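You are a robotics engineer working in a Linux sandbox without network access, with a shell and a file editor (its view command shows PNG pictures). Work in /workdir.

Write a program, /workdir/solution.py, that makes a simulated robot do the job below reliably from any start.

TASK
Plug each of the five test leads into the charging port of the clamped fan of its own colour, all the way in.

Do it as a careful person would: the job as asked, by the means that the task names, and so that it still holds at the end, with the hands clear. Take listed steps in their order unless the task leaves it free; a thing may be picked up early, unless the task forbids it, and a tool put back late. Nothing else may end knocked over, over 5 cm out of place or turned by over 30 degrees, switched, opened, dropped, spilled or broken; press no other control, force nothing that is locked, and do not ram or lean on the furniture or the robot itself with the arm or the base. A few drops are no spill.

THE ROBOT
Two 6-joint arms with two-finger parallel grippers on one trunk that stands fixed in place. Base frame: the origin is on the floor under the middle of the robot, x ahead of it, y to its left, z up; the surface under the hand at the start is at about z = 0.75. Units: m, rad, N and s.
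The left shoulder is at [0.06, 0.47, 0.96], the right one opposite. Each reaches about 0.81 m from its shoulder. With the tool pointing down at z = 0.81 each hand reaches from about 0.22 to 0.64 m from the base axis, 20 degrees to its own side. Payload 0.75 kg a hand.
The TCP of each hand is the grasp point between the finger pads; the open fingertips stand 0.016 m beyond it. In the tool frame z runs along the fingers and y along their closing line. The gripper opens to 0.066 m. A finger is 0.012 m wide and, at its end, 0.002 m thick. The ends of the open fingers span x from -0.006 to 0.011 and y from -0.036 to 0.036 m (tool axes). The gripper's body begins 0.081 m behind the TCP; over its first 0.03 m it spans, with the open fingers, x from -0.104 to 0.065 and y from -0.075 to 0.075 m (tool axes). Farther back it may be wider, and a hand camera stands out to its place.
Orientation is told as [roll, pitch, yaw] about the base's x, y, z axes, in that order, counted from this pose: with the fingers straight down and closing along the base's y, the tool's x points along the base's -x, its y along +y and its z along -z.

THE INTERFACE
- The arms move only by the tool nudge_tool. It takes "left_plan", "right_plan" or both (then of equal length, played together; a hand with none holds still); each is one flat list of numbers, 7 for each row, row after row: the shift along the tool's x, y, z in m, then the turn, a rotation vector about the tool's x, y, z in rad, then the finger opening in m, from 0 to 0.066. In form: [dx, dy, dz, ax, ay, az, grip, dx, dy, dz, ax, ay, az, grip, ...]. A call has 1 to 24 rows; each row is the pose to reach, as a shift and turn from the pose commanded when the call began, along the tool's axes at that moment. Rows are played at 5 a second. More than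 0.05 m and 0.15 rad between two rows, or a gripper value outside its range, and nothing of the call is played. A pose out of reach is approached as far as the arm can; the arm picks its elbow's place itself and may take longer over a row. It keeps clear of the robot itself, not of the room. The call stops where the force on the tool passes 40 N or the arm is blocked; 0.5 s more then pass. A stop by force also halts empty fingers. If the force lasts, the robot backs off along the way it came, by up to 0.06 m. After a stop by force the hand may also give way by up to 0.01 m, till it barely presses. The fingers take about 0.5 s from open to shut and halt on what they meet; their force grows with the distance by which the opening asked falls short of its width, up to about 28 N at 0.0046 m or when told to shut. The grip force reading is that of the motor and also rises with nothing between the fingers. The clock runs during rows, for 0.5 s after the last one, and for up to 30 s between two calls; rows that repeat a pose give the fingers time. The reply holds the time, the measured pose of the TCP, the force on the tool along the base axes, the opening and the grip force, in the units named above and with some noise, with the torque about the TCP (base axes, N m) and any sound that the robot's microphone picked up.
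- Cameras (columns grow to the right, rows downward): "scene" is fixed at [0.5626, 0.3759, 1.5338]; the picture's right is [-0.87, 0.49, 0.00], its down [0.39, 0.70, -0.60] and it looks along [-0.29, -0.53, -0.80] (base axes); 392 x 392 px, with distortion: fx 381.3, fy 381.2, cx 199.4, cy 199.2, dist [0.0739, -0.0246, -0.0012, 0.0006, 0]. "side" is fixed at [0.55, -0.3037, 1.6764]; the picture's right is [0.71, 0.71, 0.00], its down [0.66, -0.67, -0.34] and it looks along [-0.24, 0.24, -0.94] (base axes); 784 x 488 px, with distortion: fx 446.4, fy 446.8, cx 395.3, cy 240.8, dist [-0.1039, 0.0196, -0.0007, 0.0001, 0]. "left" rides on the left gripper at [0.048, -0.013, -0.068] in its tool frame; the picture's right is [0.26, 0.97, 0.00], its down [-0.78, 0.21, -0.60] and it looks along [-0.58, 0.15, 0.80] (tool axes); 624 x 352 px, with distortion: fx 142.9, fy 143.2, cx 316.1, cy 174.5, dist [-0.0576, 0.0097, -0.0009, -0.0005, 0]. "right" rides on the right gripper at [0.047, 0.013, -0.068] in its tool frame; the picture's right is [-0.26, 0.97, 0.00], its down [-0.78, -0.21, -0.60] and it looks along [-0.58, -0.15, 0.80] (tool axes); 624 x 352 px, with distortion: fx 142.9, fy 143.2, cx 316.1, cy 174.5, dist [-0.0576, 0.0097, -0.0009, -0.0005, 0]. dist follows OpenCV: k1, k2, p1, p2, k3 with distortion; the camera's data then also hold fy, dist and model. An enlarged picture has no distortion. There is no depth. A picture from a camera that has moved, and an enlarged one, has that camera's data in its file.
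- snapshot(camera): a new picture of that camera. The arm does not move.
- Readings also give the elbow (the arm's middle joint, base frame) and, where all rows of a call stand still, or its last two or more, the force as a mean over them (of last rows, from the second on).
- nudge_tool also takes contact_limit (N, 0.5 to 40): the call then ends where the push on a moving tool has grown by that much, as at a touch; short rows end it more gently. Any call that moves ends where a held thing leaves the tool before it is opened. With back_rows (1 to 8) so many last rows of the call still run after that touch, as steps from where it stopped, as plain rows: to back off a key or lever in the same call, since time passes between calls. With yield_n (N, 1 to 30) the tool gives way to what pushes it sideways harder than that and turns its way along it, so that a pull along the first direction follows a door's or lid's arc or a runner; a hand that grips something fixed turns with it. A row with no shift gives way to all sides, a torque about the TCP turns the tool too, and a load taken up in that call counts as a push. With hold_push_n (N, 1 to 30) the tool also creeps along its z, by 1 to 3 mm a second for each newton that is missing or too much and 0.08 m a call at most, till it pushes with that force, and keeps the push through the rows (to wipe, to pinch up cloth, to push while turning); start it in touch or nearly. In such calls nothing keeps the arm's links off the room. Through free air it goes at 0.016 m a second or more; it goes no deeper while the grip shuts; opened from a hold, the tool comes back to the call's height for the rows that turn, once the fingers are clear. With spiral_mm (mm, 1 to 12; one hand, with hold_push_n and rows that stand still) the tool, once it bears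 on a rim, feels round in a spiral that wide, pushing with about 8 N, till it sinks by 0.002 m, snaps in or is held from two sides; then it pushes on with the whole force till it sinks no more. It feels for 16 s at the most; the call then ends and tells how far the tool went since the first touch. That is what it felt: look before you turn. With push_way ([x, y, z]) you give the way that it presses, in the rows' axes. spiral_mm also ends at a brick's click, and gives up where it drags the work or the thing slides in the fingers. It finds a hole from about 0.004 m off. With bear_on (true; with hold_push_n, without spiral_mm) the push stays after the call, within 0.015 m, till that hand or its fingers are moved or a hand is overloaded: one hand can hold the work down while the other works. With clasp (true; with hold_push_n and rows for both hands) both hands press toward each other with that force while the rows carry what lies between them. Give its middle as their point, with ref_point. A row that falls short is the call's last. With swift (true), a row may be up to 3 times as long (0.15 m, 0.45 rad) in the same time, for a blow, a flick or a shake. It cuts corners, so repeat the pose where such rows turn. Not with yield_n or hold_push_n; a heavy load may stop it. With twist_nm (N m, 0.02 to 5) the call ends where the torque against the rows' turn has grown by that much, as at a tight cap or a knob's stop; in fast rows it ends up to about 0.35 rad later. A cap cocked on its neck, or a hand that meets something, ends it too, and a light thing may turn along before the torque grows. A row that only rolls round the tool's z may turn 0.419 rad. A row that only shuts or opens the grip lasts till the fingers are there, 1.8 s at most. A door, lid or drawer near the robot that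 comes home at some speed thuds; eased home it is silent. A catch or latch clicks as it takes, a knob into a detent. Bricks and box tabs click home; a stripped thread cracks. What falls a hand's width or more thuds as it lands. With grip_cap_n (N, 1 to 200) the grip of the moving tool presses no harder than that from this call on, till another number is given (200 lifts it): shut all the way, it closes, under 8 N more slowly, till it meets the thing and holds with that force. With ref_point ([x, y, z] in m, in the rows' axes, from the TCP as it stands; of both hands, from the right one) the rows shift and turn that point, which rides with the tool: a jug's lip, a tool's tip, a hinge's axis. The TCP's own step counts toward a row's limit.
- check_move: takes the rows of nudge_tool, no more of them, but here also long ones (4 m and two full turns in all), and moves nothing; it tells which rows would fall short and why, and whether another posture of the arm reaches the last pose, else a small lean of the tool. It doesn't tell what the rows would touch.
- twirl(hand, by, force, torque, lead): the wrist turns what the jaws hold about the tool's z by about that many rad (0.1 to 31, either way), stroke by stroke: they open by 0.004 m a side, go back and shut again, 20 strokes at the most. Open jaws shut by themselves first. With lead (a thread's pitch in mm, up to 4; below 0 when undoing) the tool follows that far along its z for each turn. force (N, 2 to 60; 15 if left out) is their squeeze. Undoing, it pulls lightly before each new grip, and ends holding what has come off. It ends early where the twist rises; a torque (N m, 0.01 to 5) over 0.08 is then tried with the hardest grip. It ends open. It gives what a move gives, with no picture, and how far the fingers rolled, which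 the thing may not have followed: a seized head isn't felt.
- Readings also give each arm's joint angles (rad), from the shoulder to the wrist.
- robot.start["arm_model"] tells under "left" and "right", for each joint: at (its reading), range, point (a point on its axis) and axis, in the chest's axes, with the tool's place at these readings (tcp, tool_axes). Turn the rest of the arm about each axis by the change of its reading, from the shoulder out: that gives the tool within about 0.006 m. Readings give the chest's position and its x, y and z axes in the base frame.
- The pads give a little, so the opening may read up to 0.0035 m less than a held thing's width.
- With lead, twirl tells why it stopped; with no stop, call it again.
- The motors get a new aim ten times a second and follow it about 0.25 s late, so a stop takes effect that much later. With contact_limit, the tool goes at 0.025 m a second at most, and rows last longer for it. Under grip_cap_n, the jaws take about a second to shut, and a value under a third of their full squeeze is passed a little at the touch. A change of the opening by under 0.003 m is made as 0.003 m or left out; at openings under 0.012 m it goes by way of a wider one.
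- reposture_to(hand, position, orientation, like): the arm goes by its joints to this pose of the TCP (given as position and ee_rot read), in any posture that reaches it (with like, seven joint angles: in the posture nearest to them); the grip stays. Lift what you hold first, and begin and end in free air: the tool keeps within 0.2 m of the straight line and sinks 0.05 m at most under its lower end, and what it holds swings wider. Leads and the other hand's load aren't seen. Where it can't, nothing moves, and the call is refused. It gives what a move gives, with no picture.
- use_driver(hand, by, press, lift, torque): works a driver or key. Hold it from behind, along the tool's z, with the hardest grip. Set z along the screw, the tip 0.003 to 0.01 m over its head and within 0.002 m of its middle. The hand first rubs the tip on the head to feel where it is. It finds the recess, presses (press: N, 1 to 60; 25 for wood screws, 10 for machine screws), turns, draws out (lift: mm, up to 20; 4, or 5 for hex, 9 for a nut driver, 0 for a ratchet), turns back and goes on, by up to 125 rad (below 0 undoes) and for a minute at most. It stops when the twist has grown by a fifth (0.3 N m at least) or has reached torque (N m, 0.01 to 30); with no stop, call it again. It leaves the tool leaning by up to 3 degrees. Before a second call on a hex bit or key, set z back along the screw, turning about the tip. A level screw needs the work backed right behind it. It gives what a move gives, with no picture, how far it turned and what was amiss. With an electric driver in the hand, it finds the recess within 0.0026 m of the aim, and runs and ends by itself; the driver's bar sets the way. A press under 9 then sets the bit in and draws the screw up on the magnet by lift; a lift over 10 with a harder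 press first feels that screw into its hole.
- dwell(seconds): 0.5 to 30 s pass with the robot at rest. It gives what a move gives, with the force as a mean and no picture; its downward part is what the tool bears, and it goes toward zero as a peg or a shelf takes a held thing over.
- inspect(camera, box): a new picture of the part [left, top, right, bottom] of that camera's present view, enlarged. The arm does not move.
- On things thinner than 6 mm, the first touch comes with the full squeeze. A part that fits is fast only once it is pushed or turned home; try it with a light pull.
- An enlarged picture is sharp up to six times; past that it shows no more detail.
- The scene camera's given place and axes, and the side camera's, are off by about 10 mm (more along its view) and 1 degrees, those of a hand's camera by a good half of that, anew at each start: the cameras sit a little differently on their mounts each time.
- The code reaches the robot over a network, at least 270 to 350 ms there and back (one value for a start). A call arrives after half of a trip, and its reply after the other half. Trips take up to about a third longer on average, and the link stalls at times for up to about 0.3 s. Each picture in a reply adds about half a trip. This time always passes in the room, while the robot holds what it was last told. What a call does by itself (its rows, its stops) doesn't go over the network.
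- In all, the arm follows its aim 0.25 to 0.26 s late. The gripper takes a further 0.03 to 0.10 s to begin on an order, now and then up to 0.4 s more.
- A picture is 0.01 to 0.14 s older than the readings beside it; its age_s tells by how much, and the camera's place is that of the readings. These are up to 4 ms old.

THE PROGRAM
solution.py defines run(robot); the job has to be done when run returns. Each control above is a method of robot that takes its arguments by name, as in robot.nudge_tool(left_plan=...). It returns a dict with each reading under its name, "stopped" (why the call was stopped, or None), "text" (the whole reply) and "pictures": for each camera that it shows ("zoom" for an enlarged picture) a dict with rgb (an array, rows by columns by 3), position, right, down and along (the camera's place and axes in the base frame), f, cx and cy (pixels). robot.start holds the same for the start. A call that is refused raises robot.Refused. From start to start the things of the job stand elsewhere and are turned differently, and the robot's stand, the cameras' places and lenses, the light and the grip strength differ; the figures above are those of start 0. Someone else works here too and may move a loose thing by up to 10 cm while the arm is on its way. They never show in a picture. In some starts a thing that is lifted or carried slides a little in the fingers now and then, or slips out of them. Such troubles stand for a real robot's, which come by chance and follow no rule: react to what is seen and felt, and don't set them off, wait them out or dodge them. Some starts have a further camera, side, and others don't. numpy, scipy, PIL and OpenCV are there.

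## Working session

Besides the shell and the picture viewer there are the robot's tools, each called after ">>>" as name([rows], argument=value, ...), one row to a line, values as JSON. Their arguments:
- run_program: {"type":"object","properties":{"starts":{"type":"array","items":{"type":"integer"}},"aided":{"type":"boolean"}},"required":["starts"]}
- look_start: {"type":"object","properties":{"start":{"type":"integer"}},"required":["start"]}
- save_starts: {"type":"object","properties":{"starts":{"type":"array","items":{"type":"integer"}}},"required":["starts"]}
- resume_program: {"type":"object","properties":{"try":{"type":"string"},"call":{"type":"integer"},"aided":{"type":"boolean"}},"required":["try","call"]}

Start 0 reads:
clock: 0.0
left_position: [0.2883, 0.0189, 1.0705]
left_ee_rot: [0.021, 0.012, -0.007]
left_wrist_force: [0.5, -0.2, -0.7]
left_wrist_torque: [0.0, -0.01, 0.0]
left_width: 0.066
left_gripper_force: 0.0
left_joint angles: [1.101, 0.661, 0.0, 0.534, 0.002, 1.97, 1.094]
left_elbow: [0.165, 0.2639, 1.1599]
right_position: [0.3502, -0.3146, 1.0316]
right_ee_rot: [-0.009, 0.018, 0.002]
right_wrist_force: [1.5, 0.5, -0.2]
right_wrist_torque: [0.01, -0.01, 0.05]
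right_width: 0.066
right_gripper_force: 0.0
right_joint angles: [0.492, -0.08, 0.0, 1.761, 0.0, 1.482, 0.489]
right_elbow: [0.091, -0.453, 1.264]
chest position: [-0.0001, -0.0001, 0.96]
chest axes: [[1.0, -0.0002, 0.0], [0.0002, 1.0, 0.0], [0.0, 0.0, 1.0]]
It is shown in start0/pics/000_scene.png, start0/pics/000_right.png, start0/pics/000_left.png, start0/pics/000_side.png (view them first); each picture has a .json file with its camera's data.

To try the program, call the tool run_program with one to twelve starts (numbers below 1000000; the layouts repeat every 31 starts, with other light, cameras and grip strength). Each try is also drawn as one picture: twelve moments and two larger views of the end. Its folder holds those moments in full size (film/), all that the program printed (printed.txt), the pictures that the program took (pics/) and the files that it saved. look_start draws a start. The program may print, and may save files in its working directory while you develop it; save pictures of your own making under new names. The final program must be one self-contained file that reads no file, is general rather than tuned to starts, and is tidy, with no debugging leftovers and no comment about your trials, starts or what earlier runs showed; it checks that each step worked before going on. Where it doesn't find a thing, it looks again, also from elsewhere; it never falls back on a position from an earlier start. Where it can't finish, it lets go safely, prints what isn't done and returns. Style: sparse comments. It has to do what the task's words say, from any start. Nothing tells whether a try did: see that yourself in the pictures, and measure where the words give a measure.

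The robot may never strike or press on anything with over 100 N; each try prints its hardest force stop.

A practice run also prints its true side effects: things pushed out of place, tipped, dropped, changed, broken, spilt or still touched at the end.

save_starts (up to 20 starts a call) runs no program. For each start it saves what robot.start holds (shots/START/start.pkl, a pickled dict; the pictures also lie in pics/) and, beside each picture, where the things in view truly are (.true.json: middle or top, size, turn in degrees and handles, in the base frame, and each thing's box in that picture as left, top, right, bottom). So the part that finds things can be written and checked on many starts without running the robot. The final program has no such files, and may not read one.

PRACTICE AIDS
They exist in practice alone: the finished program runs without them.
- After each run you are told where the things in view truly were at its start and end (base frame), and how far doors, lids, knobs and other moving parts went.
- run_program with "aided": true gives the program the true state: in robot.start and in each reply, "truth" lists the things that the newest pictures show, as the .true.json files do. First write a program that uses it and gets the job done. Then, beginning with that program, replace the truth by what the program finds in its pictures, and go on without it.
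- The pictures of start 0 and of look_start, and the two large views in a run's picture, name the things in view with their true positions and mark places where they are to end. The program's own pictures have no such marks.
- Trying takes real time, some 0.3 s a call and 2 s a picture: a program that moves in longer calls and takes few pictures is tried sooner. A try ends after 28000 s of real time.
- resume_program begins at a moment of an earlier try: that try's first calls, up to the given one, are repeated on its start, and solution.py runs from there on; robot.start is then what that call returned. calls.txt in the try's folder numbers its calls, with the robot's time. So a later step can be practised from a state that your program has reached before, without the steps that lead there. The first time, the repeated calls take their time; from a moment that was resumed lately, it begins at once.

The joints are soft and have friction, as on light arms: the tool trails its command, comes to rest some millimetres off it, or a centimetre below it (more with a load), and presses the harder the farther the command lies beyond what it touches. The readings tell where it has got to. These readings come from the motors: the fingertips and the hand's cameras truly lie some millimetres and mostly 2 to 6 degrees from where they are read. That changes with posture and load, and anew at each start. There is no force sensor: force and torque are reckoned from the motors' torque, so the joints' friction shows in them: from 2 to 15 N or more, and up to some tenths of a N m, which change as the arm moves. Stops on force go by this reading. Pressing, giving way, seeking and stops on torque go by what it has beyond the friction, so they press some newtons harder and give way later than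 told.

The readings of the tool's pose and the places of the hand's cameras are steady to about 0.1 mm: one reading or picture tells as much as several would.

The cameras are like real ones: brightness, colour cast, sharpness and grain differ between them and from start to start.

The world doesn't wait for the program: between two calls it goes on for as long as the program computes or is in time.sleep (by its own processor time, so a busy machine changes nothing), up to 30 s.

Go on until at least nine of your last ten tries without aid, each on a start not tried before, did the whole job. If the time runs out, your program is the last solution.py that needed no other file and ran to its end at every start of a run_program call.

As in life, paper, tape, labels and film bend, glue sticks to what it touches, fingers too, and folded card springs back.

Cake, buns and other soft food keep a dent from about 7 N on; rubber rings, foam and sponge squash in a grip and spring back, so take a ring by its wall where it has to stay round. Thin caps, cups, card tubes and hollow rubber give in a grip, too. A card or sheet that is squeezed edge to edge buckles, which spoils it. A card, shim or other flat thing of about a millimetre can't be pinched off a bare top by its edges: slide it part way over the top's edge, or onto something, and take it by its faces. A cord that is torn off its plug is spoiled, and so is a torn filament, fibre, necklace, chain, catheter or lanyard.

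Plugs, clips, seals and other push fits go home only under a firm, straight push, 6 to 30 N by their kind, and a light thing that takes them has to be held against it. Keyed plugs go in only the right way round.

```bash
cd /workdir; ls -laR . | head -50; cat start0/pics/*.json; nproc; free -g; python3 -c "import cv2, scipy, numpy; print(cv2.__version__, scipy.__version__, numpy.__version__)"; pip list 2>/dev/null
```

```text
.:
total 16
drwxr-xr-x  4 agent agent 4096 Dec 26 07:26 .
drwxr-xr-x 22 root  root  4096 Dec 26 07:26 ..
drwxr-xr-x  2 agent agent 4096 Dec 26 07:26 pics
drwxr-xr-x  3 agent agent 4096 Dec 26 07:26 start0

./pics:
total 8
drwxr-xr-x 2 agent agent 4096 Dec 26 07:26 .
drwxr-xr-x 4 agent agent 4096 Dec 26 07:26 ..

./start0:
total 12
drwxr-xr-x 3 agent agent 4096 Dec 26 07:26 .
drwxr-xr-x 4 agent agent 4096 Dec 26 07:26 ..
drwxr-xr-x 2 agent agent 4096 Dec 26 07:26 pics

./start0/pics:
total 1460
drwxr-xr-x 2 agent agent   4096 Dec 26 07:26 .
drwxr-xr-x 3 agent agent   4096 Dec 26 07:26 ..
-rw-r--r-- 1 agent agent    276 Jan  1  1970 000_left.json
-rw-r--r-- 1 agent agent 285425 Jan  1  1970 000_left.png
-rw-r--r-- 1 agent agent    280 Jan  1  1970 000_right.json
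-rw-r--r-- 1 agent agent 344140 Jan  1  1970 000_right.png
-rw-r--r-- 1 agent agent    277 Jan  1  1970 000_scene.json
-rw-r--r-- 1 agent agent 250411 Jan  1  1970 000_scene.png
-rw-r--r-- 1 agent agent    275 Jan  1  1970 000_side.json
-rw-r--r-- 1 agent agent 577597 Jan  1  1970 000_side.png
{"position": [0.2417, 0.0056, 1.1382], "right": [-0.2488, 0.9683, 0.023], "down": [0.7843, 0.1875, 0.5913], "along": [0.5682, 0.1651, -0.806], "f": 142.9, "cx": 316.1, "cy": 174.5, "fy": 143.2, "dist": [-0.0576, 0.0097, -0.0009, -0.0005, 0], "model": "radial", "age_s": 0.046}{"position": [0.3031, -0.3018, 1.1011], "right": [0.2545, 0.967, -0.0127], "down": [0.7864, -0.1993, 0.5847], "along": [0.5629, -0.1588, -0.8112], "f": 142.9, "cx": 316.1, "cy": 174.5, "fy": 143.2, "dist": [-0.0576, 0.0097, -0.0009, -0.0005, 0], "model": "radial", "age_s": 0.044}{"position": [0.5626, 0.3759, 1.5338], "right": [-0.8724, 0.4889, 0.0], "down": [0.3902, 0.6963, -0.6024], "along": [-0.2945, -0.5255, -0.7982], "f": 381.3, "cx": 199.4, "cy": 199.2, "fy": 381.2, "dist": [0.0739, -0.0246, -0.0012, 0.0006, 0], "model": "radial", "age_s": 0.104}{"position": [0.55, -0.3037, 1.6764], "right": [0.7086, 0.7056, 0.0], "down": [0.6634, -0.6662, -0.3406], "along": [-0.2403, 0.2413, -0.9402], "f": 446.4, "cx": 395.3, "cy": 240.8, "fy": 446.8, "dist": [-0.1039, 0.0196, -0.0007, 0.0001, 0], "model": "radial", "age_s": 0.053}2
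               total        used        free      shared  buff/cache   available
Mem:               3           0           3           0           0           3
Swap:              0           0           0
4.12.0 1.16.1 2.3.5
```

View /workdir/start0/pics/000_scene.png

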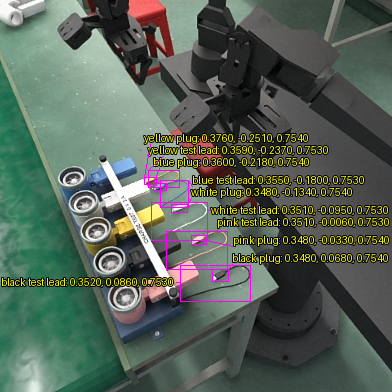

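View /workdir/start0/pics/000_side.png

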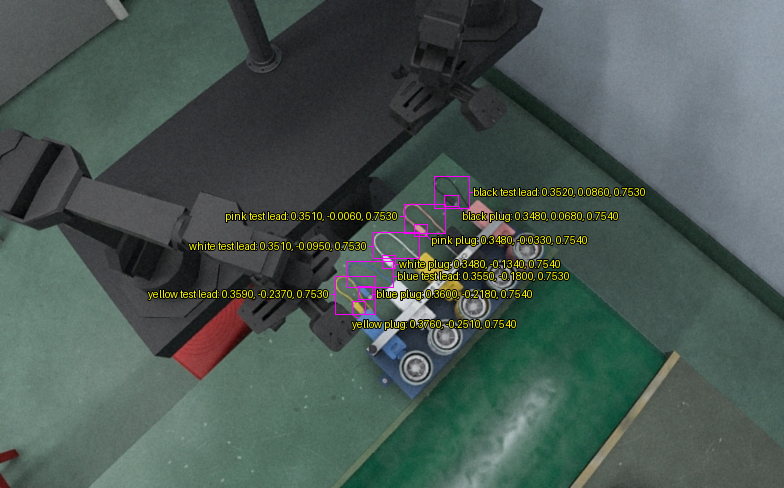

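View /workdir/start0/pics/000_left.png

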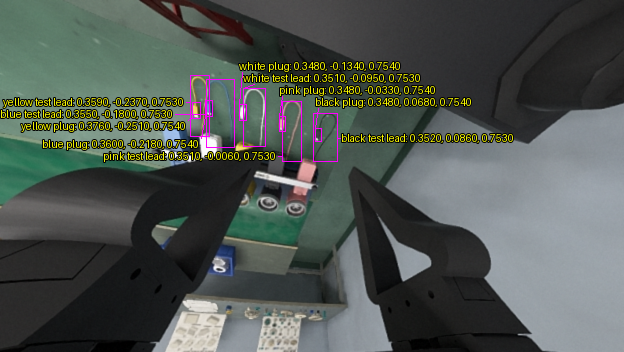

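View /workdir/start0/pics/000_right.png

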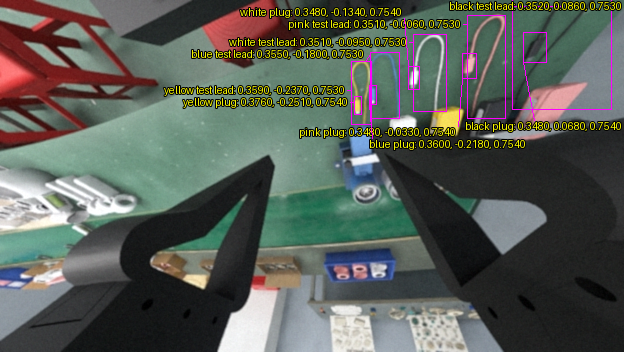

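>>> save_starts(starts=[0,1,2,3,4,5,6,7,8,9,10,11])

```text
shots/0: start.pkl, pics/000_scene.true.json, pics/000_right.true.json, pics/000_left.true.json, pics/000_side.true.json
shots/1: start.pkl, pics/000_scene.true.json, pics/000_right.true.json, pics/000_left.true.json, pics/000_side.true.json
shots/2: start.pkl, pics/000_scene.true.json, pics/000_right.true.json, pics/000_left.true.json, pics/000_side.true.json
shots/3: start.pkl, pics/000_scene.true.json, pics/000_right.true.json, pics/000_left.true.json, pics/000_side.true.json
shots/4: start.pkl, pics/000_scene.true.json, pics/000_right.true.json, pics/000_left.true.json, pics/000_side.true.json
shots/5: start.pkl, pics/000_scene.true.json, pics/000_right.true.json, pics/000_left.true.json, pics/000_side.true.json
shots/6: start.pkl, pics/000_scene.true.json, pics/000_right.true.json, pics/000_left.true.json, pics/000_side.true.json
shots/7: start.pkl, pics/000_scene.true.json, pics/000_right.true.json, pics/000_left.true.json, pics/000_side.true.json
shots/8: start.pkl, pics/000_scene.true.json, pics/000_right.true.json, pics/000_left.true.json, pics/000_side.true.json
shots/9: start.pkl, pics/000_scene.true.json, pics/000_right.true.json, pics/000_left.true.json, pics/000_side.true.json
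shots/10: start.pkl, pics/000_scene.true.json, pics/000_right.true.json, pics/000_left.true.json, pics/000_side.true.json
shots/11: start.pkl, pics/000_scene.true.json, pics/000_right.true.json, pics/000_left.true.json, pics/000_side.true.json
```

```bash
cd /workdir; ls shots/0 shots/0/pics; cat shots/0/pics/000_scene.true.json; python3 -c "
import pickle
d=pickle.load(open('shots/0/start.pkl','rb'))
for k,v in d.items():
    if k=='pictures':
        for c,p in v.items(): print(c,{a:(b if a!='rgb' else b.shape) for a,b in p.items()})
    else: print(k,repr(v))
"
```

```text
shots/0:
pics
start.pkl

shots/0/pics:
000_left.json
000_left.png
000_left.true.json
000_right.json
000_right.png
000_right.true.json
000_scene.json
000_scene.png
000_scene.true.json
000_side.json
000_side.png
000_side.true.json
{"time_s": 0.0, "things": [{"name": "black test lead", "centre": [0.352, 0.086, 0.753], "corners": [[0.453, 0.08, 0.758], [0.296, 0.101, 0.752], [0.291, 0.075, 0.752], [0.453, 0.08, 0.758]], "top_z": 0.758, "box": [180, 265, 250, 301]}, {"name": "black plug", "centre": [0.348, 0.068, 0.754], "size": [0.012, 0.008, 0.038], "yaw": -86.0, "tilt": 90, "foot_top_z": [0.75, 0.758], "box": [212, 269, 228, 281]}, {"name": "pink test lead", "centre": [0.351, -0.006, 0.753], "corners": [[0.453, 0.0, 0.758], [0.453, 0.0, 0.758], [0.292, -0.001, 0.752], [0.293, -0.028, 0.752]], "top_z": 0.758, "box": [166, 231, 227, 269]}, {"name": "pink plug", "centre": [0.348, -0.033, 0.754], "size": [0.012, 0.008, 0.038], "yaw": -86.0, "tilt": 90, "foot_top_z": [0.75, 0.758], "box": [191, 235, 206, 244]}, {"name": "white test lead", "centre": [0.351, -0.095, 0.753], "corners": [[0.453, -0.08, 0.758], [0.453, -0.08, 0.758], [0.294, -0.093, 0.752], [0.294, -0.123, 0.752]], "top_z": 0.758, "box": [151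, 202, 207, 240]}, {"name": "white plug", "centre": [0.348, -0.134, 0.754], "size": [0.012, 0.008, 0.038], "yaw": -94.0, "tilt": 90, "foot_top_z": [0.75, 0.758], "box": [171, 204, 187, 212]}, {"name": "blue test lead", "centre": [0.355, -0.18, 0.753], "corners": [[0.453, -0.16, 0.758], [0.453, -0.16, 0.758], [0.296, -0.187, 0.752], [0.305, -0.214, 0.752]], "top_z": 0.758, "box": [160, 180, 188, 207]}, {"name": "blue plug", "centre": [0.36, -0.218, 0.754], "size": [0.012, 0.008, 0.038], "yaw": -90.0, "tilt": 90, "foot_top_z": [0.75, 0.758], "box": [153, 183, 166, 190]}, {"name": "yellow test lead", "centre": [0.359, -0.237, 0.753], "corners": [[0.453, -0.24, 0.758], [0.453, -0.24, 0.758], [0.302, -0.226, 0.752], [0.306, -0.251, 0.752]], "top_z": 0.758, "box": [148, 170, 179, 187]}, {"name": "yellow plug", "centre": [0.376, -0.251, 0.754], "size": [0.012, 0.008, 0.038], "yaw": -93.0, "tilt": 90, "foot_top_z": [0.75, 0.758], "box": [144, 177, 156, 184]}]}stopped None
text 'clock: 0.0\nleft_position: [0.2883, 0.0189, 1.0705]\nleft_ee_rot: [0.021, 0.012, -0.007]\nleft_wrist_force: [0.5, -0.2, -0.7]\nleft_wrist_torque: [0.0, -0.01, 0.0]\nleft_width: 0.066\nleft_gripper_force: 0.0\nleft_joint angles: [1.101, 0.661, 0.0, 0.534, 0.002, 1.97, 1.094]\nleft_elbow: [0.165, 0.2639, 1.1599]\nright_position: [0.3502, -0.3146, 1.0316]\nright_ee_rot: [-0.009, 0.018, 0.002]\nright_wrist_force: [1.5, 0.5, -0.2]\nright_wrist_torque: [0.01, -0.01, 0.05]\nright_width: 0.066\nright_gripper_force: 0.0\nright_joint angles: [0.492, -0.08, 0.0, 1.761, 0.0, 1.482, 0.489]\nright_elbow: [0.091, -0.453, 1.264]\nchest position: [-0.0001, -0.0001, 0.96]\nchest axes: [[1.0, -0.0002, 0.0], [0.0002, 1.0, 0.0], [0.0, 0.0, 1.0]]'
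clock 0.0
left_position [0.2883, 0.0189, 1.0705]
left_ee_rot [0.021, 0.012, -0.007]
left_wrist_force [0.5, -0.2, -0.7]
left_wrist_torque [0.0, -0.01, 0.0]
left_width 0.066
left_gripper_force 0.0
left_joint angles [1.101, 0.661, 0.0, 0.534, 0.002, 1.97, 1.094]
left_elbow [0.165, 0.2639, 1.1599]
right_position [0.3502, -0.3146, 1.0316]
right_ee_rot [-0.009, 0.018, 0.002]
right_wrist_force [1.5, 0.5, -0.2]
right_wrist_torque [0.01, -0.01, 0.05]
right_width 0.066
right_gripper_force 0.0
right_joint angles [0.492, -0.08, 0.0, 1.761, 0.0, 1.482, 0.489]
right_elbow [0.091, -0.453, 1.264]
chest position [-0.0001, -0.0001, 0.96]
chest axes [[1.0, -0.0002, 0.0], [0.0002, 1.0, 0.0], [0.0, 0.0, 1.0]]
scene {'position': array([0.5626, 0.3759, 1.5338]), 'right': array([-0.8724,  0.4889,  0.    ]), 'down': array([ 0.3902,  0.6963, -0.6024]), 'along': array([-0.2945, -0.5255, -0.7982]), 'f': 381.3, 'cx': 199.4, 'cy': 199.2, 'fy': 381.2, 'dist': array([ 0.0739, -0.0246, -0.0012,  0.0006,  0.    ]), 'model': 'radial', 'age_s': 0.104, 'rgb': (392, 392, 3)}
right {'position': array([ 0.3031, -0.3018,  1.1011]), 'right': array([ 0.2545,  0.967 , -0.0127]), 'down': array([ 0.7864, -0.1993,  0.5847]), 'along': array([ 0.5629, -0.1588, -0.8112]), 'f': 142.9, 'cx': 316.1, 'cy': 174.5, 'fy': 143.2, 'dist': array([-0.0576,  0.0097, -0.0009, -0.0005,  0.    ]), 'model': 'radial', 'age_s': 0.044, 'rgb': (352, 624, 3)}
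left {'position': array([0.2417, 0.0056, 1.1382]), 'right': array([-0.2488,  0.9683,  0.023 ]), 'down': array([0.7843, 0.1875, 0.5913]), 'along': array([ 0.5682,  0.1651, -0.806 ]), 'f': 142.9, 'cx': 316.1, 'cy': 174.5, 'fy': 143.2, 'dist': array([-0.0576,  0.0097, -0.0009, -0.0005,  0.    ]), 'model': 'radial', 'age_s': 0.046, 'rgb': (352, 624, 3)}
side {'position': array([ 0.55  , -0.3037,  1.6764]), 'right': array([0.7086, 0.7056, 0.    ]), 'down': array([ 0.6634, -0.6662, -0.3406]), 'along': array([-0.2403,  0.2413, -0.9402]), 'f': 446.4, 'cx': 395.3, 'cy': 240.8, 'fy': 446.8, 'dist': array([-1.039e-01,  1.960e-02, -7.000e-04,  1.000e-04,  0.000e+00]), 'model': 'radial', 'age_s': 0.053, 'rgb': (488, 784, 3)}
arm_model {'left': {'at': [1.10165, 0.66096, 0.0, 0.53442, 0.00227, 1.97013, 1.09467], 'range': [[-3.05433, 3.05433], [-1.81514, 1.22173], [0.0, 0.0], [0.03491, 3.10669], [-3.05433, 3.05433], [-1.8326, 2.19911], [-3.05433, 3.05433]], 'point': [[0.06, 0.47, -0.0481], [0.06, 0.47, 0.0], [0.06, 0.47, 0.0], [0.1645, 0.2638, 0.2003], [0.2486, 0.0979, 0.2736], [0.2907, 0.0149, 0.3103], [0.2894, 0.017, 0.2056]], 'axis': [[0.0, 0.0, -1.0], [0.892, 0.4521, 0.0], [0.0, 0.0, 0.0], [0.892, 0.4521, 0.0], [-0.4206, 0.8298, -0.3668], [0.8923, 0.4514, -0.0021], [0.0126, -0.0202, 0.9997]], 'slides': [False, False, False, False, False, False, False], 'tcp': [0.2883, 0.0189, 0.1106], 'tool_axes': [[-0.9999, 0.0069, 0.0119], [0.0071, 0.9998, 0.0201], [-0.0118, 0.0202, -0.9997]]}, 'right': {'at': [0.49183, -0.08098, 0.0, 1.76034, 0.0007, 1.48231, 0.48887], 'range': [[-3.05433, 3.05433], [-1.81514, 1.22173], [0.0, 0.0], [0.03491, 3.10669], [-3.05433, 3.05433], [-1.8326, 2.19911], [-3.05433, 3.05433]], 'point': [[0.06, -0.47, -0.048], [0.06, -0.47, 0.0], [0.06, -0.47, 0.0], [0.0909, -0.4534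, 0.3038], [0.2662, -0.3595, 0.2821], [0.3538, -0.3126, 0.2713], [0.3519, -0.3135, 0.1666]], 'axis': [[0.0, 0.0, 1.0], [-0.4722, 0.8815, 0.0], [0.0, 0.0, 0.0], [-0.4722, 0.8815, 0.0], [0.8763, 0.4694, -0.1085], [-0.4721, 0.8815, 0.0006], [-0.0181, -0.009, -0.9998]], 'slides': [False, False, False, False, False, False, False], 'tcp': [0.3503, -0.3144, 0.0716], 'tool_axes': [[-0.9998, -0.002, 0.0173], [-0.0022, 1.0, -0.0089], [-0.0173, -0.009, -0.9998]]}}
```

```bash
cd /workdir; mkdir -p v; cat > mont.py <<'E'
import sys, cv2, numpy as np
def mont(files, out, cols=2, scale=1.0):
    ims=[cv2.imread(f) if isinstance(f,str) else f for f in files]
    ims=[cv2.resize(i,None,fx=scale,fy=scale,interpolation=cv2.INTER_AREA if scale<1 else cv2.INTER_CUBIC) for i in ims]
    h=max(i.shape[0] for i in ims); w=max(i.shape[1] for i in ims)
    rows=(len(ims)+cols-1)//cols
    M=np.zeros((rows*h,cols*w,3),np.uint8)
    for k,i in enumerate(ims):
        M[k//cols*h:k//cols*h+i.shape[0],k%cols*w:k%cols*w+i.shape[1]]=i
    cv2.imwrite(out,M)
if __name__=='__main__':
    mont(sys.argv[4:],sys.argv[1],int(sys.argv[2]),float(sys.argv[3]))
E
python3 mont.py v/a.png 4 1 $(for i in 0 1 2 3 4 5 6 7 8 9 10 11; do echo shots/$i/pics/000_scene.png; done)
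python3 - <<'E'
import json,pickle
for i in range(12):
    d=pickle.load(open(f'shots/{i}/start.pkl','rb'))
    print(i,d['left_position'],d['right_position'],d['chest position'], list(d['pictures']))
    for c,p in d['pictures'].items(): print('    ',c,p['position'],p['rgb'].shape,p['f'],p['dist'],p['model'])
    t=json.load(open(f'shots/{i}/pics/000_scene.true.json'))
    for th in t['things']:
        if 'plug' in th['name']: print('  ',th['name'],th['centre'],th['yaw'],th['tilt'],th['size'],end=' ')
        else: print('  ',th['name'],th.get('corners',[0])[0])
E
```

```text
0 [0.2883, 0.0189, 1.0705] [0.3502, -0.3146, 1.0316] [-0.0001, -0.0001, 0.96] ['scene', 'right', 'left', 'side']
     scene [0.5626 0.3759 1.5338] (392, 392, 3) 381.3 [ 0.0739 -0.0246 -0.0012  0.0006  0.    ] radial
     right [ 0.3031 -0.3018  1.1011] (352, 624, 3) 142.9 [-0.0576  0.0097 -0.0009 -0.0005  0.    ] radial
     left [0.2417 0.0056 1.1382] (352, 624, 3) 142.9 [-0.0576  0.0097 -0.0009 -0.0005  0.    ] radial
     side [ 0.55   -0.3037  1.6764] (488, 784, 3) 446.4 [-1.039e-01  1.960e-02 -7.000e-04  1.000e-04  0.000e+00] radial
   black test lead [0.453, 0.08, 0.758]
   black plug [0.348, 0.068, 0.754] -86.0 90 [0.012, 0.008, 0.038]    pink test lead [0.453, 0.0, 0.758]
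   pink plug [0.348, -0.033, 0.754] -86.0 90 [0.012, 0.008, 0.038]    white test lead [0.453, -0.08, 0.758]
   white plug [0.348, -0.134, 0.754] -94.0 90 [0.012, 0.008, 0.038]    blue test lead [0.453, -0.16, 0.758]
   blue plug [0.36, -0.218, 0.754] -90.0 90 [0.012, 0.008, 0.038]    yellow test lead [0.453, -0.24, 0.758]
   yellow plug [0.376, -0.251, 0.754] -93.0 90 [0.012, 0.008, 0.038] 1 [0.3295, 0.1283, 1.0064] [0.3068, -0.1763, 1.1207] [-0.0, 0.0, 0.9599] ['scene', 'right', 'left', 'side']
     scene [ 0.1103 -0.7423  1.2575] (392, 392, 3) 523.8 [ 0.0739 -0.0246 -0.0012  0.0006  0.    ] radial
     right [ 0.2608 -0.1622  1.1896] (352, 624, 3) 142.9 [-0.0576  0.0097 -0.0009 -0.0005  0.    ] radial
     left [0.2828 0.1143 1.0742] (352, 624, 3) 142.9 [-0.0576  0.0097 -0.0009 -0.0005  0.    ] radial
     side [0.0709 0.0861 1.6861] (488, 784, 3) 503.1 [-1.039e-01  1.960e-02 -7.000e-04  1.000e-04  0.000e+00] radial
   black test lead [0.403, 0.13, 0.758]
   black plug [0.315, 0.078, 0.754] -89.0 90 [0.012, 0.008, 0.038]    pink test lead [0.403, 0.05, 0.758]
   pink plug [0.34, 0.047, 0.754] -84.0 90 [0.012, 0.008, 0.038]    white test lead [0.403, -0.03, 0.758]
   white plug [0.313, -0.068, 0.754] -84.0 90 [0.012, 0.008, 0.038]    blue test lead [0.403, -0.11, 0.758]
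   blue plug [0.279, -0.158, 0.754] -89.0 90 [0.012, 0.008, 0.038]    yellow test lead [0.403, -0.19, 0.758]
   yellow plug [0.336, -0.195, 0.754] -90.0 90 [0.012, 0.008, 0.038] 2 [0.3129, 0.1648, 1.0372] [0.2618, -0.1236, 1.0884] [-0.0001, 0.0001, 0.96] ['scene', 'right', 'left', 'side']
     scene [0.0737 0.6825 1.2146] (392, 392, 3) 523.8 [ 0.0739 -0.0246 -0.0012  0.0006  0.    ] radial
     right [ 0.2151 -0.1109  1.1579] (352, 624, 3) 142.9 [-0.0576  0.0097 -0.0009 -0.0005  0.    ] radial
     left [0.2664 0.1514 1.105 ] (352, 624, 3) 142.9 [-0.0576  0.0097 -0.0009 -0.0005  0.    ] radial
     side [0.5814 0.0679 1.6926] (488, 784, 3) 601.4 [-1.039e-01  1.960e-02 -7.000e-04  1.000e-04  0.000e+00] radial
   black test lead [0.453, 0.18, 0.758]
   black plug [0.333, 0.122, 0.754] -92.0 90 [0.012, 0.008, 0.038]    pink test lead [0.453, 0.1, 0.758]
   pink plug [0.391, 0.093, 0.754] -91.0 90 [0.012, 0.008, 0.038]    white test lead [0.453, 0.02, 0.758]
   white plug [0.327, -0.016, 0.754] -90.0 90 [0.012, 0.008, 0.038]    blue test lead [0.453, -0.06, 0.758]
   blue plug [0.346, -0.089, 0.754] -95.0 90 [0.012, 0.008, 0.038]    yellow test lead [0.453, -0.14, 0.758]
   yellow plug [0.334, -0.172, 0.754] -96.0 90 [0.012, 0.008, 0.038] 3 [0.3348, 0.1122, 1.0054] [0.3551, -0.2199, 1.058] [-0.0001, -0.0001, 0.96] ['scene', 'right', 'left', 'side']
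     scene [ 0.5425 -0.4852  1.5822] (392, 392, 3) 448.6 [ 0.0739 -0.0246 -0.0012  0.0006  0.    ] radial
     right [ 0.3082 -0.2073  1.1278] (352, 624, 3) 142.9 [-0.0576  0.0097 -0.0009 -0.0005  0.    ] radial
     left [0.2879 0.0993 1.0726] (352, 624, 3) 142.9 [-0.0576  0.0097 -0.0009 -0.0005  0.    ] radial
     side [ 0.436  -0.1217  2.0791] (488, 784, 3) 601.4 [-1.039e-01  1.960e-02 -7.000e-04  1.000e-04  0.000e+00] radial
   black test lead [0.503, 0.13, 0.758]
   black plug [0.436, 0.109, 0.754] -90.0 90 [0.012, 0.008, 0.038]    pink test lead [0.503, 0.05, 0.758]
   pink plug [0.427, 0.033, 0.754] -91.0 90 [0.012, 0.008, 0.038]    white test lead [0.503, -0.03, 0.758]
   white plug [0.37, -0.034, 0.754] -88.0 90 [0.012, 0.008, 0.038]    blue test lead [0.503, -0.11, 0.758]
   blue plug [0.391, -0.157, 0.754] -96.0 90 [0.012, 0.008, 0.038]    yellow test lead [0.503, -0.19, 0.758]
   yellow plug [0.403, -0.225, 0.754] -87.0 90 [0.012, 0.008, 0.038] 4 [0.3122, 0.1683, 1.0562] [0.3311, -0.1197, 1.0066] [0.0, 0.0001, 0.96] ['scene', 'right', 'left', 'side']
     scene [0.4161 0.5929 1.4586] (392, 392, 3) 479.5 [ 0.0739 -0.0246 -0.0012  0.0006  0.    ] radial
     right [ 0.2837 -0.107   1.0758] (352, 624, 3) 142.9 [-0.0576  0.0097 -0.0009 -0.0005  0.    ] radial
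     left [0.2658 0.1551 1.1236] (352, 624, 3) 142.9 [-0.0576  0.0097 -0.0009 -0.0005  0.    ] radial
     side [0.4554 0.0429 1.729 ] (488, 784, 3) 601.4 [-1.039e-01  1.960e-02 -7.000e-04  1.000e-04  0.000e+00] radial
   black test lead [0.503, 0.18, 0.758]
   black plug [0.397, 0.153, 0.754] -87.0 90 [0.012, 0.008, 0.038]    pink test lead [0.503, 0.1, 0.758]
   pink plug [0.419, 0.093, 0.754] -94.0 90 [0.012, 0.008, 0.038]    white test lead [0.503, 0.02, 0.758]
   white plug [0.43, 0.001, 0.754] -95.0 90 [0.012, 0.008, 0.038]    blue test lead [0.503, -0.06, 0.758]
   blue plug [0.444, -0.113, 0.754] -95.0 90 [0.012, 0.008, 0.038]    yellow test lead [0.503, -0.14, 0.758]
   yellow plug [0.434, -0.167, 0.754] -84.0 90 [0.012, 0.008, 0.038] 5 [0.34, 0.2437, 1.0681] [0.342, -0.0835, 1.0353] [0.0001, -0.0001, 0.96] ['scene', 'right', 'left', 'side']
     scene [ 0.0713 -0.6299  1.1516] (392, 392, 3) 523.8 [ 0.0739 -0.0246 -0.0012  0.0006  0.    ] radial
     right [ 0.2963 -0.0697  1.1051] (352, 624, 3) 142.9 [-0.0576  0.0097 -0.0009 -0.0005  0.    ] radial
     left [0.2932 0.2301 1.1358] (352, 624, 3) 142.9 [-0.0576  0.0097 -0.0009 -0.0005  0.    ] radial
     side [0.5574 0.1557 1.7075] (488, 784, 3) 601.4 [-1.039e-01  1.960e-02 -7.000e-04  1.000e-04  0.000e+00] radial
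   black test lead [0.503, 0.23, 0.758]
   black plug [0.384, 0.189, 0.754] -91.0 90 [0.012, 0.008, 0.038]    pink test lead [0.503, 0.15, 0.758]
   pink plug [0.386, 0.141, 0.754] -95.0 90 [0.012, 0.008, 0.038]    white test lead [0.503, 0.07, 0.758]
   white plug [0.385, 0.033, 0.754] -94.0 90 [0.012, 0.008, 0.038]    blue test lead [0.503, -0.01, 0.758]
   blue plug [0.394, -0.029, 0.754] -90.0 90 [0.012, 0.008, 0.038]    yellow test lead [0.503, -0.09, 0.758]
   yellow plug [0.434, -0.142, 0.754] -83.0 90 [0.012, 0.008, 0.038] 6 [0.3069, 0.177, 1.0697] [0.275, -0.0888, 1.0829] [0.0001, -0.0001, 0.96] ['scene', 'right', 'left', 'side']
     scene [ 0.6721 -0.2764  1.5803] (392, 392, 3) 407.7 [ 0.0739 -0.0246 -0.0012  0.0006  0.    ] radial
     right [ 0.2287 -0.076   1.1523] (352, 624, 3) 142.9 [-0.0576  0.0097 -0.0009 -0.0005  0.    ] radial
     left [0.2599 0.1637 1.1371] (352, 624, 3) 142.9 [-0.0576  0.0097 -0.0009 -0.0005  0.    ] radial
     side [0.5753 0.3176 2.0253] (488, 784, 3) 601.4 [-1.039e-01  1.960e-02 -7.000e-04  1.000e-04  0.000e+00] radial
   black test lead [0.453, 0.23, 0.758]
   black plug [0.366, 0.188, 0.754] -91.0 90 [0.012, 0.008, 0.038]    pink test lead [0.453, 0.15, 0.758]
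   pink plug [0.342, 0.137, 0.754] -97.0 90 [0.012, 0.008, 0.038]    white test lead [0.453, 0.07, 0.758]
   white plug [0.326, 0.061, 0.754] -94.0 90 [0.012, 0.008, 0.038]    blue test lead [0.453, -0.01, 0.758]
   blue plug [0.4, -0.062, 0.754] -85.0 90 [0.012, 0.008, 0.038]    yellow test lead [0.453, -0.09, 0.758]
   yellow plug [0.331, -0.142, 0.754] -83.0 90 [0.012, 0.008, 0.038] 7 [0.2841, 0.0576, 1.0813] [0.3178, -0.1544, 1.0636] [-0.0001, -0.0, 0.9601] ['scene', 'right', 'left', 'side']
     scene [ 0.1869 -0.7055  1.3591] (392, 392, 3) 523.8 [ 0.0739 -0.0246 -0.0012  0.0006  0.    ] radial
     right [ 0.2704 -0.1409  1.132 ] (352, 624, 3) 142.9 [-0.0576  0.0097 -0.0009 -0.0005  0.    ] radial
     left [0.2367 0.0439 1.1484] (352, 624, 3) 142.9 [-0.0576  0.0097 -0.0009 -0.0005  0.    ] radial
     side [ 0.0852 -0.0339  1.7024] (488, 784, 3) 559.5 [-1.039e-01  1.960e-02 -7.000e-04  1.000e-04  0.000e+00] radial
   black test lead [0.403, 0.13, 0.758]
   black plug [0.276, 0.078, 0.754] -93.0 90 [0.012, 0.008, 0.038]    pink test lead [0.403, 0.05, 0.758]
   pink plug [0.329, 0.021, 0.754] -89.0 90 [0.012, 0.008, 0.038]    white test lead [0.403, -0.03, 0.758]
   white plug [0.333, -0.037, 0.754] -89.0 90 [0.012, 0.008, 0.038]    blue test lead [0.403, -0.11, 0.758]
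   blue plug [0.302, -0.139, 0.754] -92.0 90 [0.012, 0.008, 0.038]    yellow test lead [0.403, -0.19, 0.758]
   yellow plug [0.345, -0.27, 0.754] -86.0 90 [0.012, 0.008, 0.038] 8 [0.3201, 0.1501, 1.0065] [0.3255, -0.1357, 1.0065] [0.0, -0.0, 0.9602] ['scene', 'right', 'left', 'side']
     scene [ 0.4787 -0.6435  1.3719] (392, 392, 3) 483.9 [ 0.0739 -0.0246 -0.0012  0.0006  0.    ] radial
     right [ 0.2787 -0.1212  1.0759] (352, 624, 3) 142.9 [-0.0576  0.0097 -0.0009 -0.0005  0.    ] radial
     left [0.2737 0.1363 1.074 ] (352, 624, 3) 142.9 [-0.0576  0.0097 -0.0009 -0.0005  0.    ] radial
     side [ 0.5327 -0.0156  1.7093] (488, 784, 3) 523.5 [-1.039e-01  1.960e-02 -7.000e-04  1.000e-04  0.000e+00] radial
   black test lead [0.453, 0.18, 0.758]
   black plug [0.353, 0.131, 0.754] -89.0 90 [0.012, 0.008, 0.038]    pink test lead [0.453, 0.1, 0.758]
   pink plug [0.323, 0.088, 0.754] -83.0 90 [0.012, 0.008, 0.038]    white test lead [0.453, 0.02, 0.758]
   white plug [0.335, -0.017, 0.754] -82.0 90 [0.012, 0.008, 0.038]    blue test lead [0.453, -0.06, 0.758]
   blue plug [0.322, -0.093, 0.754] -83.0 90 [0.012, 0.008, 0.038]    yellow test lead [0.453, -0.14, 0.758]
   yellow plug [0.361, -0.179, 0.754] -88.0 90 [0.012, 0.008, 0.038] 9 [0.3156, 0.1605, 1.0323] [0.3296, -0.1248, 1.0369] [0.0, -0.0001, 0.96] ['scene', 'right', 'left', 'side']
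     scene [ 0.083  -0.7032  1.1649] (392, 392, 3) 523.8 [ 0.0739 -0.0246 -0.0012  0.0006  0.    ] radial
     right [ 0.2836 -0.1104  1.1065] (352, 624, 3) 142.9 [-0.0576  0.0097 -0.0009 -0.0005  0.    ] radial
     left [0.2688 0.1468 1.0995] (352, 624, 3) 142.9 [-0.0576  0.0097 -0.0009 -0.0005  0.    ] radial
     side [0.6124 0.1823 2.035 ] (488, 784, 3) 601.4 [-1.039e-01  1.960e-02 -7.000e-04  1.000e-04  0.000e+00] radial
   black test lead [0.453, 0.18, 0.758]
   black plug [0.389, 0.137, 0.754] -89.0 90 [0.012, 0.008, 0.038]    pink test lead [0.453, 0.1, 0.758]
   pink plug [0.38, 0.069, 0.754] -94.0 90 [0.012, 0.008, 0.038]    white test lead [0.453, 0.02, 0.758]
   white plug [0.355, -0.005, 0.754] -93.0 90 [0.012, 0.008, 0.038]    blue test lead [0.453, -0.06, 0.758]
   blue plug [0.391, -0.062, 0.754] -91.0 90 [0.012, 0.008, 0.038]    yellow test lead [0.453, -0.14, 0.758]
   yellow plug [0.391, -0.142, 0.754] -96.0 90 [0.012, 0.008, 0.038] 10 [0.2956, 0.1959, 1.1164] [0.2853, -0.0466, 1.0652] [-0.0, 0.0, 0.9601] ['scene', 'right', 'left', 'side']
     scene [ 0.4219 -0.4693  1.5284] (392, 392, 3) 486.6 [ 0.0739 -0.0246 -0.0012  0.0006  0.    ] radial
     right [ 0.2372 -0.0328  1.1347] (352, 624, 3) 142.9 [-0.0576  0.0097 -0.0009 -0.0005  0.    ] radial
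     left [0.2497 0.1825 1.1835] (352, 624, 3) 142.9 [-0.0576  0.0097 -0.0009 -0.0005  0.    ] radial
     side [0.5183 0.126  1.7087] (488, 784, 3) 601.4 [-1.039e-01  1.960e-02 -7.000e-04  1.000e-04  0.000e+00] radial
   black test lead [0.453, 0.23, 0.758]
   black plug [0.365, 0.172, 0.754] -95.0 90 [0.012, 0.008, 0.038]    pink test lead [0.453, 0.15, 0.758]
   pink plug [0.32, 0.129, 0.754] -87.0 90 [0.012, 0.008, 0.038]    white test lead [0.453, 0.07, 0.758]
   white plug [0.396, 0.023, 0.754] -86.0 90 [0.012, 0.008, 0.038]    blue test lead [0.453, -0.01, 0.758]
   blue plug [0.389, -0.069, 0.754] -90.0 90 [0.012, 0.008, 0.038]    yellow test lead [0.453, -0.09, 0.758]
   yellow plug [0.34, -0.117, 0.754] -95.0 90 [0.012, 0.008, 0.038] 11 [0.3323, 0.1206, 1.0058] [0.3217, -0.1448, 1.0067] [0.0001, 0.0, 0.9599] ['scene', 'right', 'left', 'side']
     scene [0.501  0.5819 1.4435] (392, 392, 3) 432.9 [ 0.0739 -0.0246 -0.0012  0.0006  0.    ] radial
     right [ 0.2754 -0.1302  1.0763] (352, 624, 3) 142.9 [-0.0576  0.0097 -0.0009 -0.0005  0.    ] radial
     left [0.2856 0.1065 1.0732] (352, 624, 3) 142.9 [-0.0576  0.0097 -0.0009 -0.0005  0.    ] radial
     side [ 0.6397 -0.0874  1.6692] (488, 784, 3) 485.1 [-1.039e-01  1.960e-02 -7.000e-04  1.000e-04  0.000e+00] radial
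   black test lead [0.453, 0.18, 0.758]
   black plug [0.344, 0.145, 0.754] -88.0 90 [0.012, 0.008, 0.038]    pink test lead [0.453, 0.1, 0.758]
   pink plug [0.327, 0.064, 0.754] -86.0 90 [0.012, 0.008, 0.038]    white test lead [0.453, 0.02, 0.758]
   white plug [0.352, -0.015, 0.754] -95.0 90 [0.012, 0.008, 0.038]    blue test lead [0.453, -0.06, 0.758]
   blue plug [0.37, -0.103, 0.754] -95.0 90 [0.012, 0.008, 0.038]    yellow test lead [0.453, -0.14, 0.758]
   yellow plug [0.355, -0.148, 0.754] -85.0 90 [0.012, 0.008, 0.038] 
```

View /workdir/v/a.png

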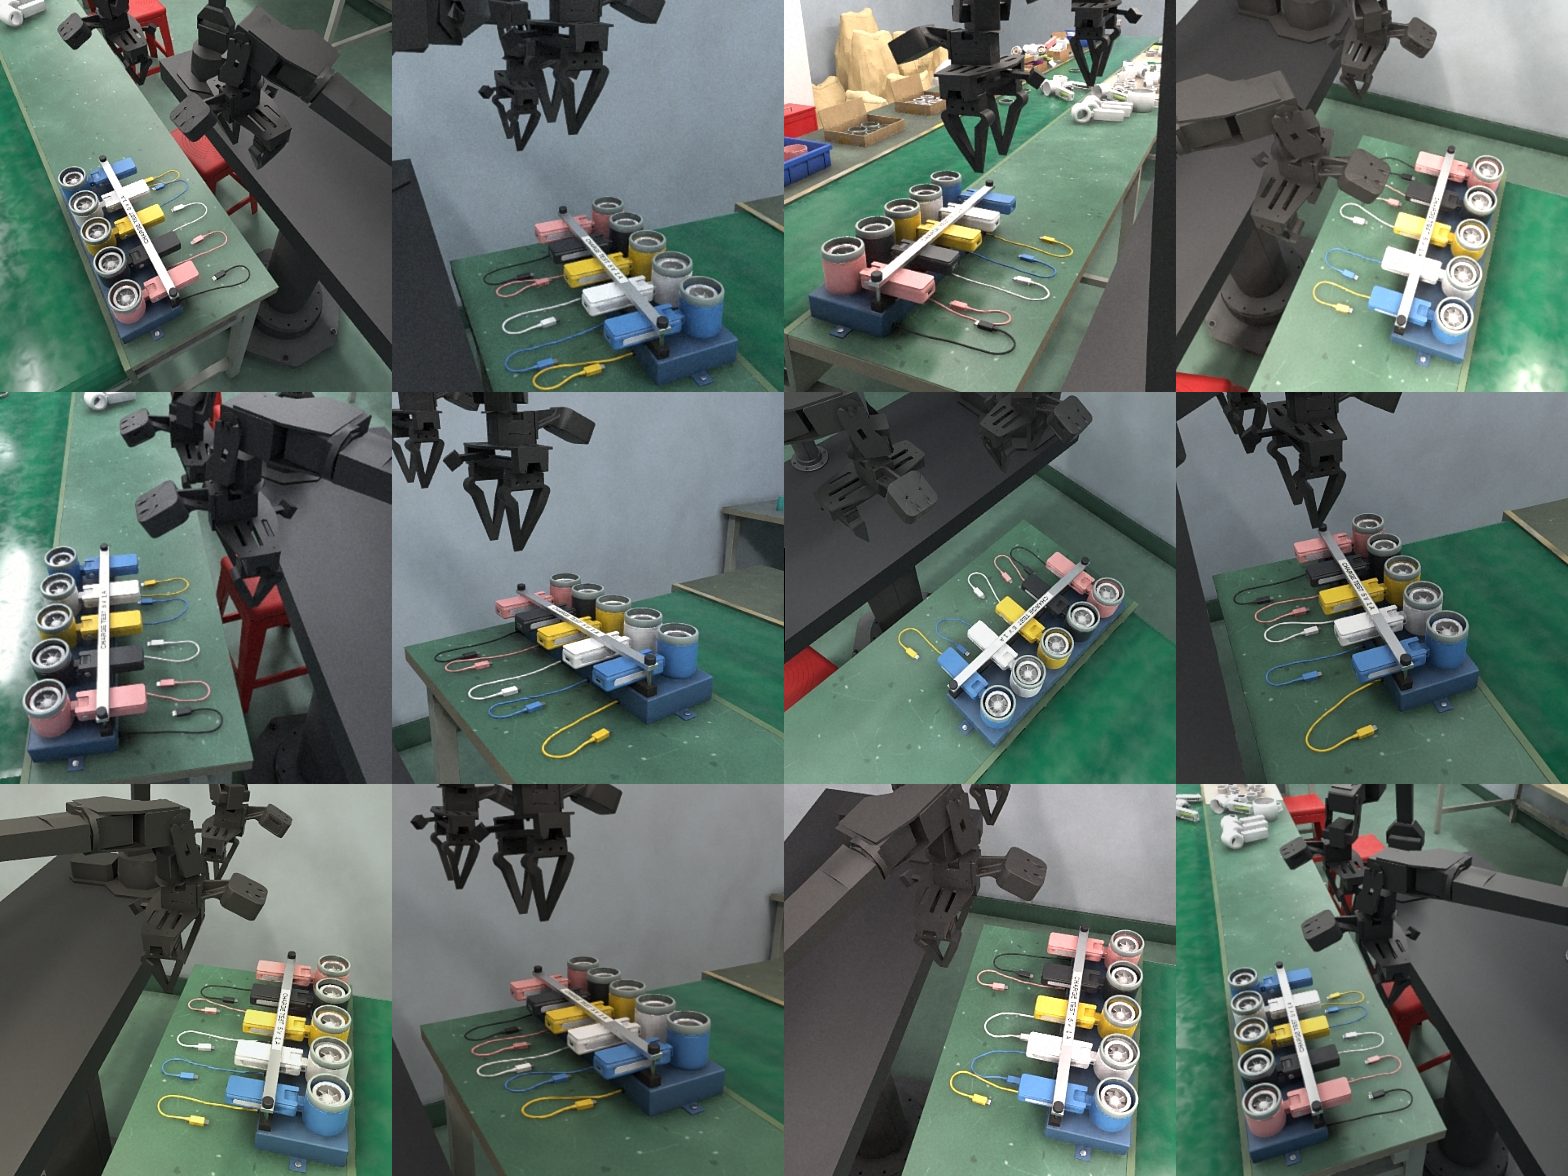

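```bash
cd /workdir; cat > lib0.py <<'E'
import numpy as np, cv2, pickle
from scipy.spatial.transform import Rotation as Rot
R0=np.diag([-1.,1.,-1.])
def rpy2R(r): return Rot.from_euler('xyz',r).as_matrix()@R0
class Arm:
    def __init__(s,robot,side):
        s.r=robot; s.side=side; s.last=robot.start
        s.cp=np.array(robot.start[side+'_position']); s.cR=rpy2R(robot.start[side+'_ee_rot']); s.grip=robot.start[side+'_width']
    def meas(s): return np.array(s.last[s.side+'_position']), rpy2R(s.last[s.side+'_ee_rot'])
    def go(s,p,R=None,grip=None,step=0.04,astep=0.12,hold=0,**kw):
        p=np.array(p,float); R=s.cR if R is None else R
        if grip is not None: s.grip=grip
        while True:
            d=s.cR.T@(p-s.cp); a=Rot.from_matrix(s.cR.T@R).as_rotvec()
            n=max(1,int(np.ceil(np.linalg.norm(d)/step)),int(np.ceil(np.linalg.norm(a)/astep)))
            m=min(n,24-hold)
            rows=[list(d*k/n)+list(a*k/n)+[s.grip] for k in range(1,m+1)]
            rows+= [rows[-1]]*hold
            s.last=s.r.nudge_tool(**{s.side+'_plan':[float(x) for r in rows for x in r]},**kw)
            s.cp=s.cp+s.cR@(d*m/n); s.cR=s.cR@Rot.from_rotvec(a*m/n).as_matrix()
            if m==n or s.last['stopped']: break
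        return s.last
E
cat > solution.py <<'E'
import sys; sys.path.insert(0,'/workdir')
E
cat lib0.py > solution.py; cat >> solution.py <<'E'
def run(robot):
    print(robot.start.get('truth'))
    A=Arm(robot,'right')
    r=robot.inspect(camera='scene',box=[50,150,270,340]); print(r['text']); print({k:{a:b for a,b in v.items() if a!='rgb'} for k,v in r['pictures'].items()}, r['pictures']['zoom']['rgb'].shape)
    r=A.go([0.33,-0.2,0.88],rpy2R([0,0,0])); print(r['text'], list(r['pictures']))
    r=robot.snapshot(camera='right'); print(r['text'])
    r=A.go([0.33,-0.16,0.82],rpy2R([0,0,0])); print(r['text'])
    r=robot.snapshot(camera='right')
    r=robot.inspect(camera='right',box=[212,110,420,280]); print({k:{a:b for a,b in v.items() if a!='rgb'} for k,v in r['pictures'].items()}, r['pictures']['zoom']['rgb'].shape)
    r=A.go([0.33,-0.16,0.81],rpy2R([0,-0.5,0])); print(r['text'])
    r=robot.snapshot(camera='right')
    r=robot.inspect(camera='right',box=[212,110,420,280])
    r=robot.inspect(camera='right',box=[270,130,370,230]); print({k:{a:b for a,b in v.items() if a!='rgb'} for k,v in r['pictures'].items()}, r['pictures']['zoom']['rgb'].shape)
    r=A.go([0.33,-0.16,0.81],grip=0.0,hold=3); print(r['text'])
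    r=robot.snapshot(camera='right')
E
```

```text
(no output)
```

>>> run_program(starts=[0], aided=true)

```text
start 0: the program ran to its end; ended at 11 s after 12 calls; force stops 0; side effects: none; picture: runs/002_start0/film.png
truly, at the start (base frame, m): black test lead middle [0.352, 0.086, 0.753]; black plug middle [0.348, 0.068, 0.754], turned -86.0 degrees; pink test lead middle [0.351, -0.006, 0.753]; pink plug middle [0.348, -0.033, 0.754], turned -86.0 degrees; white test lead middle [0.351, -0.095, 0.753]; white plug middle [0.348, -0.134, 0.754], turned -94.0 degrees; blue test lead middle [0.355, -0.18, 0.753]; blue plug middle [0.36, -0.218, 0.754], turned -90.0 degrees; yellow test lead middle [0.359, -0.237, 0.753]; yellow plug middle [0.376, -0.251, 0.754], turned -93.0 degrees
truly, at the end (base frame, m): black test lead middle [0.352, 0.086, 0.753]; black plug middle [0.348, 0.068, 0.754], turned -86.0 degrees; pink test lead middle [0.351, -0.006, 0.753]; pink plug middle [0.348, -0.033, 0.754], turned -86.0 degrees; white test lead middle [0.351, -0.095, 0.753]; white plug middle [0.348, -0.134, 0.754], turned -94.0 degrees; blue test lead middle [0.355, -0.18, 0.753]; blue plug middle [0.36, -0.218, 0.754], turned -90.0 degrees; yellow test lead middle [0.359, -0.237, 0.753]; yellow plug middle [0.376, -0.251, 0.754], turned -93.0 degrees
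orque: [-0.04, 0.12, 0.02]
right_width: 0.066
right_gripper_force: 0.1
right_joint angles: [0.848, 0.421, 0.0, 1.829, -0.003, 0.902, 0.852]
right_elbow: [0.1771, -0.337, 1.209]
right joints allow a turn about the tool's z of: [2.094, -3.84]
chest position: [-0.0001, -0.0001, 0.96]
chest axes: [[1.0, 0.0, 0.0], [0.0, 1.0, 0.0], [0.0, 0.0, 1.0]]
{'zoom': {'position': array([ 0.2828, -0.1503,  0.8895]), 'right': array([ 0.2595,  0.9657, -0.0078]), 'down': array([ 0.7766, -0.2038,  0.5961]), 'along': array([ 0.5741, -0.1607, -0.8028]), 'f': 280.0, 'cx': 311.7, 'cy': 130.9, 'age_s': 0.03}} (350, 624, 3)
clock: 6.6
left_position: [0.2879, 0.0189, 1.0703]
left_ee_rot: [0.019, 0.016, -0.007]
left_wrist_force: [0.7, -1.5, 0.8]
left_wrist_torque: [0.02, -0.07, 0.03]
left_width: 0.066
left_gripper_force: 0.1
left_joint angles: [1.101, 0.661, 0.0, 0.536, 0.005, 1.97, 1.094]
left_elbow: [0.165, 0.2639, 1.1599]
right_position: [0.333, -0.1606, 0.8081]
right_ee_rot: [-0.012, -0.501, -0.003]
right_wrist_force: [3.9, 4.6, -1.9]
right_wrist_torque: [-0.08, 0.01, -0.06]
right_width: 0.066
right_gripper_force: 0.0
right_joint angles: [1.054, 0.387, 0.0, 2.065, -0.834, 0.609, 1.74]
right_elbow: [0.1428, -0.3231, 1.2149]
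right joints allow a turn about the tool's z of: [1.222, -4.712]
chest position: [-0.0001, -0.0001, 0.96]
chest axes: [[1.0, 0.0, 0.0], [0.0, 1.0, 0.0], [0.0, 0.0, 1.0]]
{'zoom': {'position': array([ 0.2585, -0.1479,  0.8458]), 'right': array([0.2302, 0.9668, 0.1115]), 'down': array([ 0.3901, -0.1967,  0.8995]), 'along': array([ 0.8916, -0.1636, -0.4224]), 'f': 493.8, 'cx': 297.8, 'cy': 155.3, 'age_s': 0.05}} (350, 624, 3)
clock: 10.0
left_position: [0.2879, 0.019, 1.0703]
left_ee_rot: [0.019, 0.016, -0.007]
left_wrist_force: [0.1, -1.3, 0.5]
left_mean force: [0.57, -1.37, 0.53]
left_wrist_torque: [0.04, -0.01, 0.07]
left_width: 0.066
left_gripper_force: 0.0
left_joint angles: [1.101, 0.661, 0.0, 0.536, 0.005, 1.97, 1.094]
left_elbow: [0.165, 0.2639, 1.1599]
right_position: [0.3328, -0.1606, 0.8076]
right_ee_rot: [-0.011, -0.503, 0.003]
right_wrist_force: [1.9, 4.4, -1.5]
right_mean force: [2.69, 4.65, -2.06]
right_wrist_torque: [-0.11, 0.01, -0.03]
right_width: 0.0
right_gripper_force: 22.1
right_joint angles: [1.054, 0.387, 0.0, 2.072, -0.845, 0.6, 1.745]
right_elbow: [0.1429, -0.324, 1.215]
right joints allow a turn about the tool's z of: [1.222, -4.712]
chest position: [-0.0001, -0.0001, 0.96]
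chest axes: [[1.0, 0.0, 0.0], [0.0, 1.0, 0.0], [0.0, 0.0, 1.0]]
```

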